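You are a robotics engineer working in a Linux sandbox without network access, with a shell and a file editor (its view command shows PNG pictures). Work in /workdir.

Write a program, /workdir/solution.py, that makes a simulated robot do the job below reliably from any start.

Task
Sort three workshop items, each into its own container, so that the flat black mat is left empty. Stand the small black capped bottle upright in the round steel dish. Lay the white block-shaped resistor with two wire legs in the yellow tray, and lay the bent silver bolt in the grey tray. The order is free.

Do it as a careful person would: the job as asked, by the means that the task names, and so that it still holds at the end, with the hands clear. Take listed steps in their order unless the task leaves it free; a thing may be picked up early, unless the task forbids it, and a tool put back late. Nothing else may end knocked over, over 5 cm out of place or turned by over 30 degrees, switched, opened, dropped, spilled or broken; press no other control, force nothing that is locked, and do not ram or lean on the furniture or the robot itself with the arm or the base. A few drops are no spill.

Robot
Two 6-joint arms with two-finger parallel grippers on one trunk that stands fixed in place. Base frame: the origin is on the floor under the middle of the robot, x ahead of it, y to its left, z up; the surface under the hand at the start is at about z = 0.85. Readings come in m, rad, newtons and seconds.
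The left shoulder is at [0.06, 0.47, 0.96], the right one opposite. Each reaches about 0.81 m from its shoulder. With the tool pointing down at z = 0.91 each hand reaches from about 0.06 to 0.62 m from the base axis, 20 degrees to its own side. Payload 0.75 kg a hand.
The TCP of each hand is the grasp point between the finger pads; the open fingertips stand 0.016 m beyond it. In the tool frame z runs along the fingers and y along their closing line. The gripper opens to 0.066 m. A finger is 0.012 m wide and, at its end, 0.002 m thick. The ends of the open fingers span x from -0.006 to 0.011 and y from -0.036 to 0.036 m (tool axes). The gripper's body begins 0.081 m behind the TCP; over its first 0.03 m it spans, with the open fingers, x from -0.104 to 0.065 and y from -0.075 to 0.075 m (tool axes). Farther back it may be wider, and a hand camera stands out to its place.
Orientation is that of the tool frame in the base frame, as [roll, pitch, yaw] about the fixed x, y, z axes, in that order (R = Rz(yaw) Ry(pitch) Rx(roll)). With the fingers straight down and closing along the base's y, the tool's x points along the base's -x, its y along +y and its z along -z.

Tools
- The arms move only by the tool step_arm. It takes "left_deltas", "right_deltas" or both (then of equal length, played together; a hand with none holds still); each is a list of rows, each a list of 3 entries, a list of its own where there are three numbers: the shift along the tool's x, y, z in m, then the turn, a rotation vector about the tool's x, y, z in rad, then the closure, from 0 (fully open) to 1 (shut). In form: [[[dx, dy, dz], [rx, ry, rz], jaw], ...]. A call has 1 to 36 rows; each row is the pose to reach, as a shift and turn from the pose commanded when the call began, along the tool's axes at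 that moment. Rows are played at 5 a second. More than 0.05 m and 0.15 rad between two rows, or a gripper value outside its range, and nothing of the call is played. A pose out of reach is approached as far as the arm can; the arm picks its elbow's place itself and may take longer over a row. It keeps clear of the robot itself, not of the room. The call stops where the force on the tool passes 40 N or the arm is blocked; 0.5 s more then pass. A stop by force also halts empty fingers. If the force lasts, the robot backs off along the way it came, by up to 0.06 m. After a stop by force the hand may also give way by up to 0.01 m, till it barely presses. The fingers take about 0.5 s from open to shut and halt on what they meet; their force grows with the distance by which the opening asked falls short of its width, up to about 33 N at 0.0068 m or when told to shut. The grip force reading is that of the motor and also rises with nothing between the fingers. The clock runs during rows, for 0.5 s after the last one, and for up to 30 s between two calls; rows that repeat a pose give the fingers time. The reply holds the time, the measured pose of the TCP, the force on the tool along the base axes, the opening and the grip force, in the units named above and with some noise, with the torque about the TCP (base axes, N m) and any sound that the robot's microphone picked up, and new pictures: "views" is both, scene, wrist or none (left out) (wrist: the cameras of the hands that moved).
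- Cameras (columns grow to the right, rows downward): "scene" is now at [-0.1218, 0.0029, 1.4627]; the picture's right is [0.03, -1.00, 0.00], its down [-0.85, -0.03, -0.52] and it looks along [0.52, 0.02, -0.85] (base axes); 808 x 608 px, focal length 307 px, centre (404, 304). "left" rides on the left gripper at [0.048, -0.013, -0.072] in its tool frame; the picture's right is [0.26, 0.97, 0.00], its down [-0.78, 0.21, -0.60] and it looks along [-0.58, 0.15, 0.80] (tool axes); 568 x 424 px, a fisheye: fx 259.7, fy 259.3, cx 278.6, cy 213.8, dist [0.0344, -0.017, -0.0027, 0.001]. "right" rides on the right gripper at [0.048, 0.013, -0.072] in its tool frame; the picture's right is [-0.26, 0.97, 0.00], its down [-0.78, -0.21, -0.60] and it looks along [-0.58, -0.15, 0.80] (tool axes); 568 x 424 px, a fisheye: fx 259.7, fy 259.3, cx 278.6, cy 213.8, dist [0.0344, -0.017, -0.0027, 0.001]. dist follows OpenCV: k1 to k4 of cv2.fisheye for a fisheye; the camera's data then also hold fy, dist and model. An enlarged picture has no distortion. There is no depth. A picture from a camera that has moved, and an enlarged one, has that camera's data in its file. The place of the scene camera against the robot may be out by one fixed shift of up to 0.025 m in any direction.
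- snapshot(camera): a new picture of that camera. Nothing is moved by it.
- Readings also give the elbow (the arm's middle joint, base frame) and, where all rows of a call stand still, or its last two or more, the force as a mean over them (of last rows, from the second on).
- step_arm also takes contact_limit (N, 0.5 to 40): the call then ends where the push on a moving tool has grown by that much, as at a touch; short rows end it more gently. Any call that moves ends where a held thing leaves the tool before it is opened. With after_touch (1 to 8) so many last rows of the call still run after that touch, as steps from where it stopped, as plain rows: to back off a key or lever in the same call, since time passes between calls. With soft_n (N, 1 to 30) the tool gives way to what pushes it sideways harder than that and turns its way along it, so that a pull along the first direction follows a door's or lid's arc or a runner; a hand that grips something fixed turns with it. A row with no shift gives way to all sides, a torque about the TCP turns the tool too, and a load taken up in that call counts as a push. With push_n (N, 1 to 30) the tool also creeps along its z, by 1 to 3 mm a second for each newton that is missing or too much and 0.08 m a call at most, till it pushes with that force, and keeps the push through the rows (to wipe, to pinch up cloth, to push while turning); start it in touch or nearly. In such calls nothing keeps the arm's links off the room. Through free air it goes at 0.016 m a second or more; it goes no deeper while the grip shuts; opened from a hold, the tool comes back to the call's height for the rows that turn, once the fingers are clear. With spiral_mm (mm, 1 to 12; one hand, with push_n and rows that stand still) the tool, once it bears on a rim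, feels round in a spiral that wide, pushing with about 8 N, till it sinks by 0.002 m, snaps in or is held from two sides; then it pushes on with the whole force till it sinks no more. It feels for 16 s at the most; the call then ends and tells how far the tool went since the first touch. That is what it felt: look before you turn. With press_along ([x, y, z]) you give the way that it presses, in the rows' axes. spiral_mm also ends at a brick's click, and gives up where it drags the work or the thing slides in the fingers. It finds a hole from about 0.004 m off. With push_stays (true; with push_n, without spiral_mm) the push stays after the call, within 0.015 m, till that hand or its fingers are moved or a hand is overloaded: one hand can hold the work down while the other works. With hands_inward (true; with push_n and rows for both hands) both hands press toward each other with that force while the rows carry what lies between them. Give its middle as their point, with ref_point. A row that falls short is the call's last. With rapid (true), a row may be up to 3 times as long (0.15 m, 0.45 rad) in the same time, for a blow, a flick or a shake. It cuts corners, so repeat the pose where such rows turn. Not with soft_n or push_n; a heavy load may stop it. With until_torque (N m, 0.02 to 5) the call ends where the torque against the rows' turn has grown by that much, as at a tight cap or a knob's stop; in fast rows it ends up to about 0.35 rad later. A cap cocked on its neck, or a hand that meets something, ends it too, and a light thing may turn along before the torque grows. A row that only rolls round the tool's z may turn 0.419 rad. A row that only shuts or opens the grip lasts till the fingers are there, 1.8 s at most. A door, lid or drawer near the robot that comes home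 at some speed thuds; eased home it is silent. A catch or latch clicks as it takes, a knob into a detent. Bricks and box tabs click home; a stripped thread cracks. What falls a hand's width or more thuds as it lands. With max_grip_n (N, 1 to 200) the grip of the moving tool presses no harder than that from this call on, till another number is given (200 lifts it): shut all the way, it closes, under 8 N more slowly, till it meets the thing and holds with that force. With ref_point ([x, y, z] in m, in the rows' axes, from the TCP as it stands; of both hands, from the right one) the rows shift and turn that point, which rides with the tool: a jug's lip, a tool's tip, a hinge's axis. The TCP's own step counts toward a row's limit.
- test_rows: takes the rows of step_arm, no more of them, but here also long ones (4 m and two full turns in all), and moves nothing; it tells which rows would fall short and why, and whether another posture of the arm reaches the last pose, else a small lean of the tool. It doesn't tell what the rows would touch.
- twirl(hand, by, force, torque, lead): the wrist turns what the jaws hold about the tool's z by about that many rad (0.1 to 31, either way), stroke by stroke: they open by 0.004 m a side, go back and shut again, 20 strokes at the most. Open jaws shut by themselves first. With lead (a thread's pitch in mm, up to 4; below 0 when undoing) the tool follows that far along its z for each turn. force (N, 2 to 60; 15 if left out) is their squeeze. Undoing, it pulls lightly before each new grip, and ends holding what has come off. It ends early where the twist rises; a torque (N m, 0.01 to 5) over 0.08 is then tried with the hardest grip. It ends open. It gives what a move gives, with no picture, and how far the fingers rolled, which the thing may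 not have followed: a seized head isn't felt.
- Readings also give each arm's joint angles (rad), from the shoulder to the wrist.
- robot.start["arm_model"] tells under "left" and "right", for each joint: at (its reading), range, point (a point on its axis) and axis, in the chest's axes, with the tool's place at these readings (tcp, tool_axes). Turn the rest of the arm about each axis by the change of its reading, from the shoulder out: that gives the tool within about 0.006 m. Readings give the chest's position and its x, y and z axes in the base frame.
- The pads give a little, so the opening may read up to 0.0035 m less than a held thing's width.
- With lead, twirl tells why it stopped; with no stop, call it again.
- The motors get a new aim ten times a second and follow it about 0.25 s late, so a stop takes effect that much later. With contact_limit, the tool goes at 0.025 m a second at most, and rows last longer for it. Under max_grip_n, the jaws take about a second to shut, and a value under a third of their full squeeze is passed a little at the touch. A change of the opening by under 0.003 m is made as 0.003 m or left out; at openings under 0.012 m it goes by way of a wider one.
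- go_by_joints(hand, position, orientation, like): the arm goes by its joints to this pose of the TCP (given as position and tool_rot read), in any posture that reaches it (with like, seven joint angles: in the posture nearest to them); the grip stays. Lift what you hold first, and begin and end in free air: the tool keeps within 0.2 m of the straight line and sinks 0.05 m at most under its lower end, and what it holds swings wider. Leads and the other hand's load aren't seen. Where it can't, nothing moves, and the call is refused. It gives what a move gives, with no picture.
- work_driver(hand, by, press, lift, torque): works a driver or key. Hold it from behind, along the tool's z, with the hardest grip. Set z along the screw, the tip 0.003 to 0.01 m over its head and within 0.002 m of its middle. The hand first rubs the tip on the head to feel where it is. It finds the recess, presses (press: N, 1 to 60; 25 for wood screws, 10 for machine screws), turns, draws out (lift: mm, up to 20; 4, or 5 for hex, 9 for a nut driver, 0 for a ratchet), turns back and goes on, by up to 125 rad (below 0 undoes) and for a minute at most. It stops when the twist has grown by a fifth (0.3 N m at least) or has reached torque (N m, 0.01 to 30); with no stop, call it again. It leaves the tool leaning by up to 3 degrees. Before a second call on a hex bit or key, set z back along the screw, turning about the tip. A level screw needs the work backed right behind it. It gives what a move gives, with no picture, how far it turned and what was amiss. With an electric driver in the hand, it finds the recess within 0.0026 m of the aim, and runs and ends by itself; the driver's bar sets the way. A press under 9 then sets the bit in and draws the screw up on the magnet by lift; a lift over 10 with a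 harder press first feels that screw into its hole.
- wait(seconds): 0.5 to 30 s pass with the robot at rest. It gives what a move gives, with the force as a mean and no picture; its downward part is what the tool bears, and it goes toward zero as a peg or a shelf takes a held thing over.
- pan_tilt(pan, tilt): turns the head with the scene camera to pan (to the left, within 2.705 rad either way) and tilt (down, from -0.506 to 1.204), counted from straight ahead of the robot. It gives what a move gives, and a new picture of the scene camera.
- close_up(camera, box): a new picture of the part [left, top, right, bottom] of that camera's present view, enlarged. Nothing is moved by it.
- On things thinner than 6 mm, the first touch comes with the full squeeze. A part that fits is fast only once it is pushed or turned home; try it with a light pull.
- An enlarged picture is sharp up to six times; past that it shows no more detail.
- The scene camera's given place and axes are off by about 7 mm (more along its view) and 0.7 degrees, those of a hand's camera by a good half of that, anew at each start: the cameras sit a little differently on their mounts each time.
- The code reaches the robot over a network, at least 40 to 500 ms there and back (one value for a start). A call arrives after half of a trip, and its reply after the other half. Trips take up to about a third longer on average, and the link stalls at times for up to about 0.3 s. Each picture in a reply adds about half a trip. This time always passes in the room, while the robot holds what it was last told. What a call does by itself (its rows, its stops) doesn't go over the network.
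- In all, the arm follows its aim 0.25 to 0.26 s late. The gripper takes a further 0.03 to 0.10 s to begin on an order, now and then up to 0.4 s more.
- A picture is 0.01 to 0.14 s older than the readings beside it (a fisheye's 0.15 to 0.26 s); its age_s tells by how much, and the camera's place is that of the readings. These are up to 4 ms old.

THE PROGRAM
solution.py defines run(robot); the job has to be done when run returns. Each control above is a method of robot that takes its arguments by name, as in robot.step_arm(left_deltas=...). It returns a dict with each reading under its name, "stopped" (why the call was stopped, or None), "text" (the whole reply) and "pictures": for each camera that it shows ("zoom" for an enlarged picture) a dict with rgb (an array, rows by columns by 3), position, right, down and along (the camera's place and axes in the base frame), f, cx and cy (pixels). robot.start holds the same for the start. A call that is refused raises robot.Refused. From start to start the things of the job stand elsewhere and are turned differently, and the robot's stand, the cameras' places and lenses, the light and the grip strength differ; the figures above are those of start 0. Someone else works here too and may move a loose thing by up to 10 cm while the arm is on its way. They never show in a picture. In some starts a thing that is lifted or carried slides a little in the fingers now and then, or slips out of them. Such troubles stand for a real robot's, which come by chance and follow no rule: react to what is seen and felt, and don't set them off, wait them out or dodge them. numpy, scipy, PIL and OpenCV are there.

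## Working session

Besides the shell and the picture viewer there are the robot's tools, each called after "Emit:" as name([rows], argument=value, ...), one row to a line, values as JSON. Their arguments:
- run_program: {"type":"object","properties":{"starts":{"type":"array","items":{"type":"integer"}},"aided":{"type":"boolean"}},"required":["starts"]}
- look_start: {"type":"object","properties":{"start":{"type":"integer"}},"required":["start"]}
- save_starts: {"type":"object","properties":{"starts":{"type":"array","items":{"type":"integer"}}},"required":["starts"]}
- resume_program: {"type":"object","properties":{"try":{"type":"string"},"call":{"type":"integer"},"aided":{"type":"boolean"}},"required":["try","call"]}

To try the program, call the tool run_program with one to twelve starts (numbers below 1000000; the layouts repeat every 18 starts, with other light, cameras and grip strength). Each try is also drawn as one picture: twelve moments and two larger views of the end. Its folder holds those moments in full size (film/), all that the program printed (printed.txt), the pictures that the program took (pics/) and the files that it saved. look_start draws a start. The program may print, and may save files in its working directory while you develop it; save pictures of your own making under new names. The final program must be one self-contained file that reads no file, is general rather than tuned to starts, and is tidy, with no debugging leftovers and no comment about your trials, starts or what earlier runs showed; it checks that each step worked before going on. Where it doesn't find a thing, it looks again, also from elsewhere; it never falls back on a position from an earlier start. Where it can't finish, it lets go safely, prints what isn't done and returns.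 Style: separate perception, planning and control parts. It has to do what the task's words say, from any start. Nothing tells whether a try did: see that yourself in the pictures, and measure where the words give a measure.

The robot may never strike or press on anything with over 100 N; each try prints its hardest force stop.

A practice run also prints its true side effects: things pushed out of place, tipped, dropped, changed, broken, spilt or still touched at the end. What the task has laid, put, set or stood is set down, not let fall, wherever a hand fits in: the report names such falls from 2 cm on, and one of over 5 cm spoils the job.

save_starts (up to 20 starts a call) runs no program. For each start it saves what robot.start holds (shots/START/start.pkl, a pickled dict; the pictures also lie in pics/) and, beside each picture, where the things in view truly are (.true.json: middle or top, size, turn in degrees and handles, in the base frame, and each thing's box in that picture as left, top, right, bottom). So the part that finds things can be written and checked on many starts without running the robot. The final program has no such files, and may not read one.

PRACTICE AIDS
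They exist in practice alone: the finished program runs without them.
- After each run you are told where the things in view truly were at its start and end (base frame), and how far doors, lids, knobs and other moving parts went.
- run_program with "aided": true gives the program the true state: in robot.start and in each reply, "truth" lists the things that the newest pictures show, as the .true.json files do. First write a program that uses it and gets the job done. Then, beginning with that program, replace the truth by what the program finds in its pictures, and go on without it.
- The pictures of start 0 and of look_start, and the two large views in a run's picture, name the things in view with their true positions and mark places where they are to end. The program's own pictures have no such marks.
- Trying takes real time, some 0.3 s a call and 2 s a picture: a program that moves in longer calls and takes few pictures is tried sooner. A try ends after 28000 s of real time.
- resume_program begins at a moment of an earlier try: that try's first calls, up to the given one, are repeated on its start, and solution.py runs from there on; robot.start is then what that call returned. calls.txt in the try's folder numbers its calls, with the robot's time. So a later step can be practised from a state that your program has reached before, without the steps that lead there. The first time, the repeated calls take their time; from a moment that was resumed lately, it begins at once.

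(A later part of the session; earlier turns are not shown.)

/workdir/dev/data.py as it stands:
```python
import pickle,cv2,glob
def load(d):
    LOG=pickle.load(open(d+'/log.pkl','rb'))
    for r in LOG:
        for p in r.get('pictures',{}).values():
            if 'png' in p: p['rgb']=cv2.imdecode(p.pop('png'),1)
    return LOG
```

```bash
cd /workdir; cat src/p2_shape.py src/p4_map.py
```

```text
# ---------------------------------------------------------------------------------------------------
# Perception: the things of the job
# ---------------------------------------------------------------------------------------------------

def block(size_x, size_y, bottom, top, corner=0.0):
    """Corner points of an upright block whose upright edges are rounded."""
    angles = np.linspace(0, 2 * np.pi, 24, endpoint=False) + np.pi / 24
    round_ = np.c_[np.cos(angles), np.sin(angles)]
    ring = np.sign(round_) * (np.array([size_x, size_y]) / 2 - corner) + corner * round_
    return np.vstack([np.c_[ring, np.full(len(ring), z)] for z in (bottom, top)])


def rod(start, end, radius):
    """Points on the two rims of a round rod."""
    start, end = np.array(start, float), np.array(end, float)
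    across = np.linalg.svd([end - start])[2][1:]
    angles = np.linspace(0, 2 * np.pi, 20, endpoint=False)
    ring = radius * np.c_[np.cos(angles), np.sin(angles)] @ across
    return np.vstack([start + ring, end + ring])


def cylinder(radius, bottom, top):
    return block(2 * radius, 2 * radius, bottom, top, radius)


def filled(part, steps=5):
    """The part's points, and more along the lines from its first half to its second."""
    return np.linspace(*np.split(part, 2), steps).reshape(-1, 3)


@dataclass(eq=False)
class Shape:
    """A thing at rest, as convex parts in a frame whose origin lies on its support."""
    parts: list
    colour: object         # picture -> 0..1, high on the thing and low around it; None if edges tell it better
    period: float          # turn after which it looks the same; 0 for a round thing
    border: float          # width of the surroundings that it is compared with
    sure: float            # score from which a match counts
    trace: float = 0.08    # score under which the thing is surely not there
    slim: float = 0.0      # patches of its colour that are wider than this are background
    glints: bool = False   # it is told by how much its colour varies from point to point
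    faces: list = None     # what is looked for in pictures, if not just its parts
    sites: tuple = ()      # places for the fingers, which close along a site's y
    bite: float = 0.0      # how far the fingertips go past a site
    cant: float = 0.0      # how far the line between the fingers may well be out of level
    proper: Pose = Pose.flat(0, 0, 0)    # where the frame of the proper shape has got to, if the thing has fallen

    @property
    def fallen(self):
        return self.proper.R[2, 2] < 0.99

    def points(self):
        return np.vstack([filled(part) for part in self.parts])

    def height(self):
        return max(part[:, 2].max() for part in self.parts)

    @property
    def radius(self):
        return max(np.linalg.norm(part[:, :2], axis=1).max() for part in self.parts)


@dataclass
class Sighting:
    shape: Shape
    pose: Pose
    score: float

    @property
    def parts(self):
        return [self.pose.apply(part) for part in self.shape.parts]

    @property
    def certainty(self):
        return self.score / self.shape.sure

    def agrees_with(self, other):
        twist = wrap(self.pose.yaw - other.pose.yaw, self.shape.period or np.pi)
        return self.shape is other.shape and self.pose.distance(other.pose) < 0.008 and abs(twist) < 0.2


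@dataclass(eq=False)
class Holder:
    """The mat or a container: things rest on its floor, a block whose top is the floor's surface."""
    name: str
    shape: Shape
    floor: np.ndarray
    mouth: np.ndarray = None   # the inner edge of its rim

    @property
    def floor_z(self):
        return BENCH_Z + self.floor[:, 2].max()

    @property
    def rim_z(self):
        return BENCH_Z + self.shape.height

    @property
    def depth(self):
        return self.rim_z - self.floor_z


@dataclass(eq=False)
class Item:
    """A thing to be sorted; its first shape is the one in which it properly stands or lies."""
    name: str
    shapes: tuple
    home: Holder
    width: float           # between the fingers
    opening: float         # of the fingers as they come down around it


MAT_SIZE, MAT_EDGE_ROUNDING = np.array([0.14, 0.118, 0.009]), 0.0005
MAT_BLOCK = block(*MAT_SIZE[:2], 0, MAT_SIZE[2])
MAT = Holder("black mat", Shape([MAT_BLOCK], dark_neutral, np.pi, 0.012, 0.35), MAT_BLOCK)

TRAY_BLOCK = block(0.1, 0.07, 0, 0.02, 0.005)
TRAY_FLOOR, TRAY_MOUTH = (block(0.094, 0.064, z, z, 0.003) for z in (0.002, 0.02))
YELLOW_TRAY = Holder("yellow tray", Shape([TRAY_BLOCK], yellow, np.pi, 0.008, 0.4), TRAY_FLOOR, TRAY_MOUTH)
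GREY_TRAY = Holder("grey tray", Shape([TRAY_BLOCK], light_neutral, np.pi, 0.008, 0.5), TRAY_FLOOR, TRAY_MOUTH)
DISH = Holder("steel dish", Shape([cylinder(0.074, 0, 0.042)], light_neutral, 0, 0.01, 0.45,
                                  faces=[cylinder(0.074, 0.04, 0.042)]),
              cylinder(0.056, 0.014, 0.014), cylinder(0.069, 0.042, 0.042))
TRAYS = (YELLOW_TRAY, GREY_TRAY)
CONTAINERS = (DISH, *TRAYS)
HOLDERS = (*CONTAINERS, MAT)


def bottle_shapes():
    """The bottle standing, lying flat, leaning on something with its cap or its foot up, and upside down."""
    radius, height, neck, cap_radius = 0.0174, 0.0585, 0.045, 0.0132
    parts = [np.vstack([cylinder(radius, 0, 0.04), cylinder(cap_radius, 0, neck)]), cylinder(cap_radius, neck, height)]
    ends = [cylinder(radius - 0.001, 0, 0), cylinder(cap_radius, height, height)]
    shapes = []
    for tilt in np.radians([0, 90, 62, 76, 104, 118, 180]):
        axes, on_end = pitched(tilt), np.sin(tilt) < 0.1
        proper = Pose(np.array([-axes[0, 2] * height / 2, 0, -np.min(np.vstack(parts) @ axes[2])]), axes)
        if on_end:
            sites = [Pose.flat(0, 0, 0.018 + 0.01 * (tilt > 0), yaw) for yaw in np.arange(12) * np.pi / 12]
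        else:
            sites = [proper @ Pose(up * UP, pitched(-np.pi / 2)) for up in (0.022, 0.029)]
        faces = [proper.apply(part) for part in (*parts, *ends)]
        shapes.append(Shape(faces[:2], None, 0 if on_end else 2 * np.pi, 0.005, 0.47 if tilt else 0.43, trace=0.24,
                            faces=faces, sites=tuple(sites), bite=0 if on_end else 0.011, cant=0 if on_end else 0.22,
                            proper=proper))
    return tuple(shapes)


def resistor_shapes():
    legs = rod((-0.0325, 0, 0.002), (0.0325, 0, 0.002), 0.0006)
    return (Shape([block(0.023, 0.009, 0, 0.009), legs], white, np.pi, 0.004, 0.3, slim=0.02,
                  faces=[block(0.023, 0.009, 0.007, 0.009), legs], sites=(Pose.flat(0, 0, 0.0015),), cant=0.11),)


def bolt_shapes():
    """The bolt lying on either side."""
    radius, shapes = 0.0038, []
    for side in (1, -1):
        plain, bend, thread = np.array([[-0.0335, -0.013, radius], [0.003, 0.014, radius],
                                        [0.0325, -0.013, radius]]) * [side, 1, 1]
        legs = [(end - bend) / length(end - bend) for end in (plain, thread)]
        sites = tuple(Pose.flat(*(bend + 0.018 * leg)[:2], 0, np.arctan2(leg[1], leg[0])) for leg in legs)
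        shapes.append(Shape([rod(bend, plain, radius), rod(bend, thread, radius)], pallor, 2 * np.pi, 0.005, 0.3,
                            glints=True, faces=[rod(bend, end, radius + 0.001) for end in (plain, thread)],
                            sites=sites, cant=0.11))
    return tuple(shapes)


BOTTLE = Item("bottle", bottle_shapes(), DISH, 0.036, 0.062)
BOLT = Item("bolt", bolt_shapes(), GREY_TRAY, 0.0075, 0.024)
RESISTOR = Item("resistor", resistor_shapes(), YELLOW_TRAY, 0.009, 0.026)
ITEMS = (BOTTLE, BOLT, RESISTOR)


@functools.cache
def finger_parts(opening):
    """The two fingers in the tool frame; each is given by its section at three heights."""
    sections = ((0.016, (-0.0015, 0.009), (0.0, 0.0022)), (-0.012, (-0.0115, 0.0145), (0.0024, 0.014)),
                (-0.07, (-0.036, 0.027), (0.005, 0.044)))
    corners = np.array([list(itertools.product(xs, ys, [z])) for z, xs, ys in sections])
    finger = np.vstack([np.linspace(a, b, 8).reshape(-1, 3) for a, b in itertools.pairwise(corners)])
    return [(finger + [0, opening / 2, 0]) * [1, side, 1] for side in (-1, 1)]


GRIPPER_BODY = np.array(list(itertools.product(np.linspace(-0.104, 0.075, 8), np.linspace(-0.075, 0.075, 7),
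                                               (-0.081, -0.111))))


@functools.cache
def gripper_points(*openings):
    return np.vstack([*(part for opening in openings for part in finger_parts(opening)), GRIPPER_BODY])


# ---------------------------------------------------------------------------------------------------
# Perception: finding things by their outlines
# ---------------------------------------------------------------------------------------------------

def painted(view, layers, grid):
    """Convex parts, each in its shade and over the ones before, as the view would show them laid onto the grid."""
    image = np.zeros(grid.count, np.uint8)
    for part, shade in layers:
        pixels = grid.to_pixels(view.onto_plane(part, grid.z))
        cv2.fillConvexPoly(image, cv2.convexHull(np.rint(pixels * 16).astype(np.int32)), shade, shift=4)
    return image.astype(np.float32)


def edge_field(image, faint):
    """The direction of the edge at each point, as a vector at twice its angle; short for faint edges."""
    down, right = np.gradient(cv2.GaussianBlur(image, (0, 0), 1))
    return np.dstack([right ** 2 - down ** 2, 2 * right * down]) / (right ** 2 + down ** 2 + faint ** 2)[..., None]


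def correlate(image, stencil):
    return cv2.matchTemplate(image, stencil, cv2.TM_CCORR)


def colour_scores(view, shape, poses, field, stencil):
    """For each pose, shifted all over the field: the shape's colour inside its outline less that around it."""
    rgb, clear = view.from_above(field)
    colour = shape.colour(rgb) * clear
    if shape.slim:
        patch = np.ones((round(shape.slim / field.pitch) | 1,) * 2)
        colour = np.maximum(colour - cv2.dilate(cv2.erode(colour + 1 - clear, patch) * clear, patch), 0)
    if shape.glints:
        clear = cv2.erode(clear, disc(0.0022 / field.pitch))
        smooth = cv2.GaussianBlur(colour, (0, 0), 0.0004 / field.pitch)
        colour = ramp(cv2.morphologyEx(smooth, cv2.MORPH_GRADIENT, disc(0.0017 / field.pitch)), 0.09, 0.27) * clear

    def mean_under(mask):
        seen = correlate(clear, mask) / mask.sum()
        return correlate(colour, mask) / mask.sum() / np.maximum(seen, 0.3), seen

    scores = []
    for pose in poses:
        layers = [(pose.apply(part), 1) for part in shape.faces or shape.parts]
        inside = stencil.shrink(painted(view, layers, stencil.finer(3)))
        around = grow(inside, shape.border / field.pitch) - inside
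        (within, seen), (without, seen_around) = mean_under(inside), mean_under(around)
        scores.append((within - without) * ramp(np.minimum(seen, seen_around), 0.15, 0.35))
    return np.array(scores)


def edge_scores(view, shape, poses, field, stencil):
    """For each pose, shifted all over the field: how well the edges in view run along those of the shape."""
    times = round(field.pitch / 0.0006)
    rgb, clear = view.from_above(field.finer(times))
    edges = field.shrink(edge_field(np.log(rgb.max(-1) + 20), 0.04) * clear[..., None])
    clear, scores = field.shrink(clear), []
    for pose in poses:
        layers = [(pose.apply(part), shade) for shade, part in enumerate(shape.faces, 4)]
        layers.sort(key=lambda layer: -length(layer[0].mean(0) - view.pose.p))
        wanted = stencil.shrink(edge_field(painted(view, layers, stencil.finer(times)), 0.2))
        weight = np.sum(wanted ** 2, -1)
        scores.append(correlate(edges, wanted) / np.maximum(correlate(clear, weight), 0.7 * weight.sum()))
    return np.array(scores)


def peak_offset(before, middle, after):
    """Where a parabola through three neighbouring values has its top, from the middle one."""
    return np.clip(0.5 * (after - before) / np.maximum(2 * middle - before - after, 1e-9), -0.5, 0.5)


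def match_outline(view, shape, centre, half, yaws, pitch):
    """The best places for the shape within half of the centre, one after the other."""
    z, poses = centre[2] + shape.height / 2, [Pose.flat(*centre, yaw) for yaw in yaws]
    corners = np.vstack([view.onto_plane(pose.apply(np.vstack(shape.parts)), z) for pose in poses])
    stencil = Grid(centre, np.minimum(np.abs(corners - centre)[:, :2].max(0), 0.15) + shape.border, pitch, z)
    search = Grid(centre, half, pitch, centre[2])
    field = Grid(centre, (search.count // 2 + stencil.count // 2 - 0.5) * pitch, pitch, z)
    scores = (colour_scores if shape.colour else edge_scores)(view, shape, poses, field, stencil)
    padded = np.pad(scores, 1, mode="reflect" if min(scores.shape) > 1 else "edge")
    while scores.max() > 0:
        index = np.array(np.unravel_index(scores.argmax(), scores.shape))
        exact = index + [peak_offset(*(padded[tuple(index + 1 + k * axis)] for k in (-1, 0, 1)))
                         for axis in np.eye(3, dtype=int)]
        yaw = np.interp(exact[0], np.arange(len(yaws)), yaws)
        yield Sighting(shape, Pose.flat(*search.to_world(exact[:0:-1]), yaw), float(scores.max()))
        apart = np.linalg.norm(search.points() - search.to_world(index[:0:-1]), axis=-1)
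        scores[:, apart < 0.7 * shape.radius] = 0


def match_near(view, sighting, half=0.003, turn_step=0.02, coarseness=1.0):
    """The best match of the same shape close to a sighting."""
    shape = sighting.shape
    yaws = sighting.pose.yaw + turn_step * np.arange(-3, 4) if shape.period else [0.0]
    pitch = coarseness * np.clip(shape.radius / 70, 0.0005, 0.001)
    matches = match_outline(view, shape, sighting.pose.p, half, yaws, pitch)
    return next(matches, replace(sighting, score=0.0))


def sharpen(view, sighting):
    """The same thing, placed as exactly as the view allows."""
    return match_near(view, match_near(view, sighting, 0.012, 0.06, 2.0))


def candidates(view, shape, centre, half, count=3):
    """The best sightings of the shape, resting at the centre's height and within half of it."""
    yaws = np.arange(0, shape.period, 0.13) if shape.period else [0.0]
    rough = match_outline(view, shape, np.asarray(centre, float), half, yaws,
                          np.clip(shape.radius / 24, 0.0012, 0.004))
    return [sharpen(view, sighting) for sighting in itertools.islice(rough, count) if sighting.certainty > 0.6]


def surest(sightings):
    """The best of the sightings, or None if it isn't good enough."""
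    best = max(sightings, key=lambda sighting: sighting.certainty, default=None)
    return best if best and best.certainty >= 1 else None


def grain(view, grid):
    """The wood's pattern on the grid with even contrast, zero off the wood, and the mask of the wood."""
    rgb, clear = view.from_above(grid)
    mask = cv2.morphologyEx(wood(rgb, 0.17).astype(np.float32), cv2.MORPH_CLOSE, np.ones((3, 3)))
    mask = cv2.erode(mask * clear, np.ones((5, 5)))

    def smooth(values, sigma):
        return (cv2.GaussianBlur(values * mask, (0, 0), sigma)
                / np.maximum(cv2.GaussianBlur(mask, (0, 0), sigma), 1e-3))

    shade = np.log(np.maximum(rgb @ np.float32([1, 2, -1.5]), 0) + 30)    # less blue: less glare
    detail = smooth(shade, 0.9) - smooth(shade, 4)
    return mask * detail / np.sqrt(smooth(detail ** 2, 8) + 1e-4), mask


class BenchMap:
    """The bench top as the head camera sees it; places other views by their wood grain."""

    def __init__(self, view):
        self.view = view

    def _correlations(self, view, pitch, reach):
        """Patches of wood: their places as the view has them, and how well they match the map when shifted."""
        half, shifts = 16, round(reach / pitch)
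        foot = view.pose.p + 0.04 * view.pose.R[:, 2]
        span = np.clip(1.8 * (view.pose.p[2] - BENCH_Z), 0.2, 0.32)
        grid = Grid(foot, span, pitch, BENCH_Z)
        seen, mask = grain(view, grid)
        known, known_mask = grain(self.view, Grid(foot, (grid.count // 2 + shifts - 0.5) * pitch, pitch, BENCH_Z))
        places, scores = [], []
        for row, column in itertools.product(*(range(half, count - half, 20) for count in grid.count)):
            patch = np.s_[row - half:row + half + 1, column - half:column + half + 1]
            window = np.s_[row - half:row + half + 1 + 2 * shifts, column - half:column + half + 1 + 2 * shifts]
            if mask[patch].mean() > 0.6 and known_mask[window].mean() > 0.4:
                places.append(grid.to_world((column, row)))
                scores.append(cv2.matchTemplate(known[window], seen[patch], cv2.TM_CCORR)
                              / (np.sum(seen[patch] ** 2) + 0.2 * seen[patch].size))
        return np.array(places), np.array(scores)

    def _search(self, view, spread):
        """Among poses that fit the best matches of a few patches, the one that suits all patches best."""
        pitch = np.clip(0.009 * (view.pose.p[2] - BENCH_Z), 0.0012, 0.002)
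        places, scores = self._correlations(view, pitch, 0.042)
        if len(places) < 8:
            return view
        count, middle, unit = len(places), scores.shape[1] // 2, np.repeat(spread, 3)
        rays = (places - view.pose.p) @ view.pose.R
        slopes = np.stack([view.at(moved := view.pose.nudged(1e-3 * step)).onto_plane(moved.apply(rays), BENCH_Z)
                           - places for step in np.diag(unit)], -1)[:, :2] / (1e-3 * pitch)
        peaks = np.array(np.unravel_index(scores.reshape(count, -1).argmax(1), scores.shape[1:])).T - middle
        chance = np.maximum(scores.max((1, 2)), 0.01) ** 3
        chosen = np.random.default_rng(0).choice(count, (4000, 3), p=chance / chance.sum())
        system, wanted = slopes[chosen].reshape(-1, 6, 6), peaks[chosen].reshape(-1, 6, 1)
        steps = np.linalg.solve(system.transpose(0, 2, 1) @ system + np.eye(6),
                                system.transpose(0, 2, 1) @ wanted)[..., 0]
        cells = np.rint(np.einsum("pij,hj->ihp", slopes, steps)).astype(int) + middle + 1
        tolerant = np.pad([grow(score, 1) for score in scores], ((0, 0), (1, 1), (1, 1)))
        support = tolerant[(np.arange(count), *np.clip(cells, 0, 2 * middle + 2))].sum(1)
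        return view.at(view.pose.nudged(steps[np.argmax(support - 0.1 * np.sum(steps ** 2, 1))] * unit))

    def _polish(self, view, prior, spread, pitch, reach):
        """Fits the pose to the patches' best matches; also gives the share of the patches that agree with it."""
        points, pixels, directions = [], [], []
        places, scores = self._correlations(view, pitch, reach)
        for place, score in zip(places, scores):
            row, column = np.unravel_index(score.argmax(), score.shape)
            if score.max() < 0.3 or min(row, column) == 0 or max(row, column) == len(score) - 1:
                continue
            near = score[row - 1:row + 2, column - 1:column + 2]
            mixed = (near[2, 2] + near[0, 0] - near[0, 2] - near[2, 0]) / 4
            bends, axes = np.linalg.eigh(-np.array([[np.diff(near[:, 1], 2)[0], mixed],
                                                    [mixed, np.diff(near[1], 2)[0]]]))
            if bends[0] < 0.004:
                continue
            slope = np.array([near[2, 1] - near[0, 1], near[1, 2] - near[1, 0]]) / 2
            shift = np.array([row, column]) - len(score) // 2 + np.clip(axes @ (slope @ axes / bends), -1, 1)
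            pixel = view.project(place)
            to_cells = np.linalg.inv((view.project(place + pitch * np.eye(3)[:2]) - pixel).T)
            for bend, axis in zip(bends, axes.T):
                points.append(place + np.r_[shift * pitch, 0])
                pixels.append(pixel)
                directions.append(axis @ to_cells * min(3.0, 8 * np.sqrt(bend)))
        if len(points) < 12:
            return view, 0
        view, misses = refit(view, np.array(points), np.array(pixels), np.array(directions), prior, spread)
        return view, np.sum(misses.reshape(-1, 2).max(1) < 2) / np.clip(len(places), 16, 70)

    def place(self, view, spread):
        """The view with its camera where it truly is, or None; spread tells how far off it may be."""
        prior = view.pose
        view = self._search(view, spread)
        for pitch, reach in ((0.0016, 0.008), (0.0011, 0.004)):
            view, agreeing = self._polish(view, prior, spread, pitch, reach)
        return view if agreeing > 0.42 else None
```

```bash
cd /workdir; cat build.sh; cat dev/rec.py; cat dev/s.py; cat dev/lib.py; ls dev
```

```text
#!/bin/bash
cd /workdir; cat src/p*.py > solution.py; [ "$1" = dev ] && cat dev/rec.py >> solution.py; python -c "import ast;ast.parse(open('solution.py').read())"; wc -l solution.py


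# ---- development recorder (not part of the final program) ----
import pickle, traceback, time
np.set_printoptions(suppress=True, precision=1, linewidth=200)
LOG, EV, TXT, TRUTH = [], [], [], {}
def note(*a): TXT.append('[%d %.0fs] ' % (len(LOG) - 1, NOW[0]) + ' '.join(str(x) for x in a))
NOW = [0.0]
class Proxy:
    def __init__(s, robot):
        s._r = robot; s.start = robot.start; s.Refused = robot.Refused; LOG.append(robot.start)
    def __getattr__(s, name):
        def call(**k):
            try: r = getattr(s._r, name)(**k)
            except s.Refused as e:
                note('REFUSED', name, e); raise
            LOG.append(dict(r, call=name, args=k)); NOW[0] = r.get('time_s', NOW[0])
            for t in r.get('truth', []):
                if 'centre' in t and t['name'] in ('flux bottle', 'bent bolt', 'power resistor', 'parts tray', 'scrap tray', 'steel parts dish'):
                    o = TRUTH.get(t['name']); TRUTH['now ' + t['name']] = t
                    if o is None or length(np.subtract(o['centre'], t['centre'])) > 0.0012 or abs(o['yaw'] - t['yaw']) > 1.5 or abs(o['tilt'] - t['tilt']) > 1.5:
                        note('   truth', t['name'], t['centre'], 'yaw', t['yaw'], 'tilt', t['tilt'], t['foot_top_z']); TRUTH[t['name']] = t
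            if r.get('stopped') or 'is now the measured' in r.get('text', ''): note('STOP', r['stopped'], '|', r['text'].split('time_s')[0][:260].replace('\n', ' '))
            if 'sound' in r.get('text', '').lower(): note('SOUND', [l for l in r['text'].split('\n') if 'sound' in l.lower()])
            return r
        return call
def hook(owner, name):
    def deco(f):
        old = owner[name] if isinstance(owner, dict) else getattr(owner, name)
        new = lambda *a, **k: f(old, *a, **k)
        owner.__setitem__(name, new) if isinstance(owner, dict) else setattr(owner, name, new)
    return deco
def P(p): return (np.array(p) * 1e3).round(1)
def T(pose): return (pose.p.copy(), pose.R.copy())
@hook(Arm, 'move')
def _(old, s, *poses, **k):
    ok = old(s, *poses, **k); g = poses[-1]
    note(' move', s.hand[0], 'tip', P(g.apply(FINGERTIP)), 'err', P(s.pose.p - g.p), '%.1fdeg' % np.degrees(s.pose.angle(g)), 'F', np.array(s.reply[s.hand + '_wrist_force']).round(), 'op %.1f' % (s.opening * 1e3), '' if ok else 'CUT')
    return ok
@hook(Arm, 'set_opening')
def _(old, s, o, **k):
    old(s, o, **k); note(' grip', s.hand[0], o, '-> %.1f' % (s.opening * 1e3), s.reply[s.hand + '_grip_force'], 'tip', P(s.pose.apply(FINGERTIP)))
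@hook(BenchMap, 'place')
def _(old, s, v, sp):
    r = old(s, v, sp)
    if r is None: note('PLACE FAILED')
    return r
@hook(HandCamera, 'look')
def _(old, s, *a, **k):
    b = s.arm.pose; v = old(s, *a, **k); a = s.arm
    note(' look', a.hand[0], 'tip', P(a.pose.apply(FINGERTIP)), 'shift', P(a.pose.apply(FINGERTIP) - b.apply(FINGERTIP)), '%.1fdeg' % np.degrees(b.angle(a.pose)), 'bias', P(a.bias.p), np.degrees(turn_vector(a.bias.R)))
    EV.append(('look', len(LOG) - 1, a.hand, T(v.pose), T(a.pose), a.opening)); return v
@hook(Scene, 'spot')
def _(old, s, t, v, c, h):
    r = old(s, t, v, c, h); note('  spot', t.name, r and '%d %.2f %s' % (key(r.shape)[1], r.score, P(r.pose.p - c))); return r
@hook(globals(), 'has_moved')
def _(old, v, k):
    r = old(v, k); note('  MOVED' if r else '  stays', key(k.shape)[0], '%.2f' % match_near(v, k).score); return r
@hook(Arm, 'lower')
def _(old, s, h):
    r = old(s, h); note(' lower', 'touched' if r else '', 'left %.1f' % (1e3 * (s.pose.p[2] - h))); return r
NAMES = {BOTTLE: 'flux bottle', BOLT: 'bent bolt', RESISTOR: 'power resistor'}
@hook(Transfer, '_check_hold')
def _(old, s):
    t = TRUTH.get('now ' + NAMES[s.item]); a = s.arm
    if t and a.asked_opening == 0:
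        if 'off' not in TRUTH: TRUTH['off'] = (s.seen.pose.p - t['centre']) * [1, 1, 0]
        rel = a.pose.inverse() @ Pose.flat(*(t['centre'] + TRUTH['off']), np.radians(t['yaw']))
        if hasattr(s, 'rel'):
            d = a.pose.R @ (rel.p - s.rel.p); ang = np.degrees(rel.angle(s.rel))
            if length(d) > 0.016 or abs(d[2]) > 0.005 or abs(t['tilt'] - s.tilt) > 9 or ang > 8:
                note('SLIDE', s.item.name, 'world', P(d), 'tool', P(rel.p - s.rel.p), 'turn %.0f' % ang, 'tilt', s.tilt, t['tilt'], 'op %.1f' % (1e3 * a.opening)); s.rel, s.tilt = rel, t['tilt']
        else: s.rel, s.tilt = rel, t['tilt']
    old(s)
@hook(HandCamera, 'calibrate')
def _(old, s):
    r = old(s); note(' mount', s.mount and P(s.mount.p)); return r
@hook(globals(), 'follow')
def _(old, v, s):
    r = old(v, s); q = r or sharpen(v, s)
    if v.fisheye is not None or r is None: note('  follow', '' if r else 'LOST', '%.2f' % q.score, 'shift', P(q.pose.p - s.pose.p)[:2], '%.1fdeg' % np.degrees(wrap(q.pose.yaw - s.pose.yaw)))
    EV.append(('follow', len(LOG) - 1, key(s.shape), T(s.pose), T(q.pose), q.score)); return r
def key(shape):
    for t in (MAT, *CONTAINERS):
        if t.shape is shape: return (t.name, 0)
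    for t in ITEMS:
        if shape in t.shapes: return (t.name, t.shapes.index(shape))
@hook(Scene, 'update')
def _(old, s, v):
    old(s, v); EV.append(('scene', len(LOG) - 1, T(v.pose), {k.name: q and (key(q.shape), T(q.pose), q.score) for k, q in s.seen.items()}))
    note('SCENE', '; '.join(k.name.split()[0] + (' -' if q is None else ' %d %.2f %s y%.0f' % (key(q.shape)[1], q.score, P(q.pose.p).round().astype(int), np.degrees(q.pose.yaw))) for k, q in s.seen.items()), 'home', [s.is_home(i) for i in ITEMS])
@hook(Planner, 'next_move')
def _(old, s, rc):
    t0 = time.process_time(); c = old(s, rc)
    if c:
        g, t = c.grasp, c.target; tool = g.seen.pose @ g.tool
        note('PLAN', s.item.name, g.hand, 'cost %.2f %.2f' % (g.cost, c.cost - g.cost), 'lean %.0f roll %.0f' % (np.degrees(np.arccos(min(1, -tool.R[2, 2]))), np.degrees(np.arcsin(tool.R[2, 1]))), t.holder and t.holder.name, P(t.pose.p), 'y%.0f' % np.degrees(t.pose.yaw), 'op', g.opening, 'shapes', key(g.seen.shape)[1], key(g.shape)[1], 'cpu %.1f' % (time.process_time() - t0))
        EV.append(('plan', len(LOG) - 1, key(g.shape), g.hand, T(g.hold), T(t.pose)))
    return c
_tinit = Trouble.__init__
Trouble.__init__ = lambda s, *a: (note('TROUBLE', *a), _tinit(s, *a))[1]
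_run = run
def run(robot):
    try: _run(Proxy(robot))
    except BaseException:
        note(traceback.format_exc()); raise
    finally:
        open('dev.txt', 'w').write('\n'.join(TXT) + '\n')
        for r in LOG:
            r['pictures'] = {c: dict({k: v for k, v in p.items() if k != 'rgb'}, png=cv2.imencode('.png', p['rgb'])[1]) for c, p in r.get('pictures', {}).items()}
        pickle.dump(LOG, open('log.pkl', 'wb')); pickle.dump(EV, open('ev.pkl', 'wb'))
import sys,glob,re
# short digest of runs: python s.py <run number or prefix> [regex]
pat=re.compile(sys.argv[2] if len(sys.argv)>2 else r'SLIDE|MOVED|PLAN|TROUBLE|STOP|SOUND|LOST|REFUSED|Error|CUT|line ')
for d in sorted(glob.glob('/workdir/runs/'+sys.argv[1]+'*')):
    try: L=open(d+'/dev.txt').read().split('\n')
    except FileNotFoundError: print(d,'no log'); continue
    print('==',d.split('/')[-1],'fails',sum('PLACE FAILED' in l for l in L),'looks',sum(' look ' in l for l in L))
    for l in L:
        if pat.search(l): print(l[:210])
import glob,sys,types
_src=''.join(open(f).read() for f in sorted(glob.glob('/workdir/src/p*.py')))
import os; open('/tmp/sol_mod.%d'%os.getpid(),'w').write(_src); os.replace('/tmp/sol_mod.%d'%os.getpid(),'/tmp/sol_mod.py')
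sys.path.insert(0,'/tmp'); sys.dont_write_bytecode=True
from sol_mod import *
from data import load
import pickle,time
from PIL import Image
np.set_printoptions(suppress=True,precision=2,linewidth=200)
def truth(LOG):
    T={}
    for r in LOG[:12]:
        for t in r.get('truth',[]):
            if 'centre' in t or t['name'] not in T: T[t['name']]=t
    return T
def tpos(t): return np.array(t.get('centre',t.get('top')))
def draw(img,view,s,col=(0,255,0),scale=1,off=(0,0)):
    for part in s.shape.parts:
        px=(view.project(s.pose.apply(part))+0.5-off)*scale-0.5
        cv2.polylines(img,[cv2.convexHull(np.rint(px*16).astype(np.int32))],True,col,1,cv2.LINE_AA,shift=4)
def crop(view,sights,c,w,h,scale):
    u=view.project(c); x0,y0=int(u[0]-w/2),int(u[1]-h/2)
    im=np.array(Image.fromarray(view.rgb).crop((x0,y0,x0+w,y0+h)).resize((int(w*scale),int(h*scale)),Image.BICUBIC))
    for s in sights: draw(im,view,s,scale=scale,off=(x0,y0))
    return im
def sheet(ims,cols,path='/tmp/a.png'):
    h=max(i.shape[0] for i in ims); w=max(i.shape[1] for i in ims)
    W=np.zeros((h*((len(ims)+cols-1)//cols),w*cols,3),np.uint8)
    for k,i in enumerate(ims):
        if i.ndim==2: i=np.dstack([i]*3)
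        W[(k//cols)*h:(k//cols)*h+i.shape[0],(k%cols)*w:(k%cols)*w+i.shape[1]]=i
    Image.fromarray(W).save(path)
class Run:
    def __init__(s,d):
        s.d=d if '/' in d else sorted(glob.glob('/workdir/runs/*_start'+d))[-1]
        s.LOG=load(s.d); s.EV=pickle.load(open(s.d+'/ev.pkl','rb'))
        s.looks={e[1]:e for e in s.EV if e[0]=='look'}; s.scenes=[e for e in s.EV if e[0]=='scene']
    def head(s,k=0):
        e=s.scenes[k]; return stitch([View(s.LOG[i]['pictures']['zoom']) for i in range(e[1]-2,e[1]+1)]).at(Pose(*e[2]))
    def raw(s,i): return View(next(iter(s.LOG[i]['pictures'].values())))
    def view(s,i):
        _,_,h,cam,tool,op=s.looks[i]; cam,tool=Pose(*cam),Pose(*tool)
        return without_gripper(s.raw(i).at(tool.inverse()@cam),op).at(cam)
    def tool(s,i): return Pose(*s.looks[i][4])
    def seen(s,name,k=0):
        q=s.scenes[k][3][name]; return q and Sighting(shape_of(q[0]),Pose(*q[1]),q[2])
def finger_masks(op): return [np.vstack([f,f[-4:]+[0.03,0,0]]) for f in finger_parts(op)]
def shape_of(k):
    t=next(t for t in (MAT,*CONTAINERS,*ITEMS) if t.name==k[0]); return t.shapes[k[1]] if hasattr(t,'shapes') else t.shape
def label(im,t):
    im=np.ascontiguousarray(im); cv2.putText(im,str(t),(4,16),cv2.FONT_HERSHEY_SIMPLEX,0.55,(0,255,255),2); return im
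def masked(v):
    im=v.rgb.copy(); cv2.drawContours(im,cv2.findContours(v.clear,cv2.RETR_LIST,cv2.CHAIN_APPROX_NONE)[0],-1,(0,255,0),1); return im
an1.py
c1.py
cam.py
data.py
e1.py
e2.py
e20.py
e21.py
e22.py
e23.py
e24.py
e25.py
e26.py
e27.py
e28.py
e29.py
e3.py
e30.py
e31.py
e32.py
e33.py
e4.py
e40.py
e41.py
e42.py
e43.py
e44.py
e45.py
ed.py
exp1.py
exp2.py
fallen.pkl
fing.py
gather.py
kin.py
lib.py
mk_fallen.py
rec.py
s.py
s2.py
sab.py
sab2.py
sab3.py
t1.py
t10.py
t11.py
t12.py
t13.py
t14.py
t15.py
t16.py
t2.py
t20.py
t21.py
t22.py
t23.py
t24.py
t25.py
t26.py
t3.py
t30.py
t31.py
t32.py
t33.py
t34.py
t35.py
t36.py
t37.py
t38.py
t4.py
t40.py
t41.py
t42.py
t43.py
t44.py
t45.py
t46.py
t47.py
t48.py
t49.py
t5.py
t50.py
t51.py
t52.py
t53.py
t54.py
t55.py
t56.py
t57.py
t58.py
t59.py
t6.py
t60.py
t61.py
t62.py
t63.py
t64.py
t65.py
t66.py
t7.py
t8.py
t9.py
v1.py
v2.py
```

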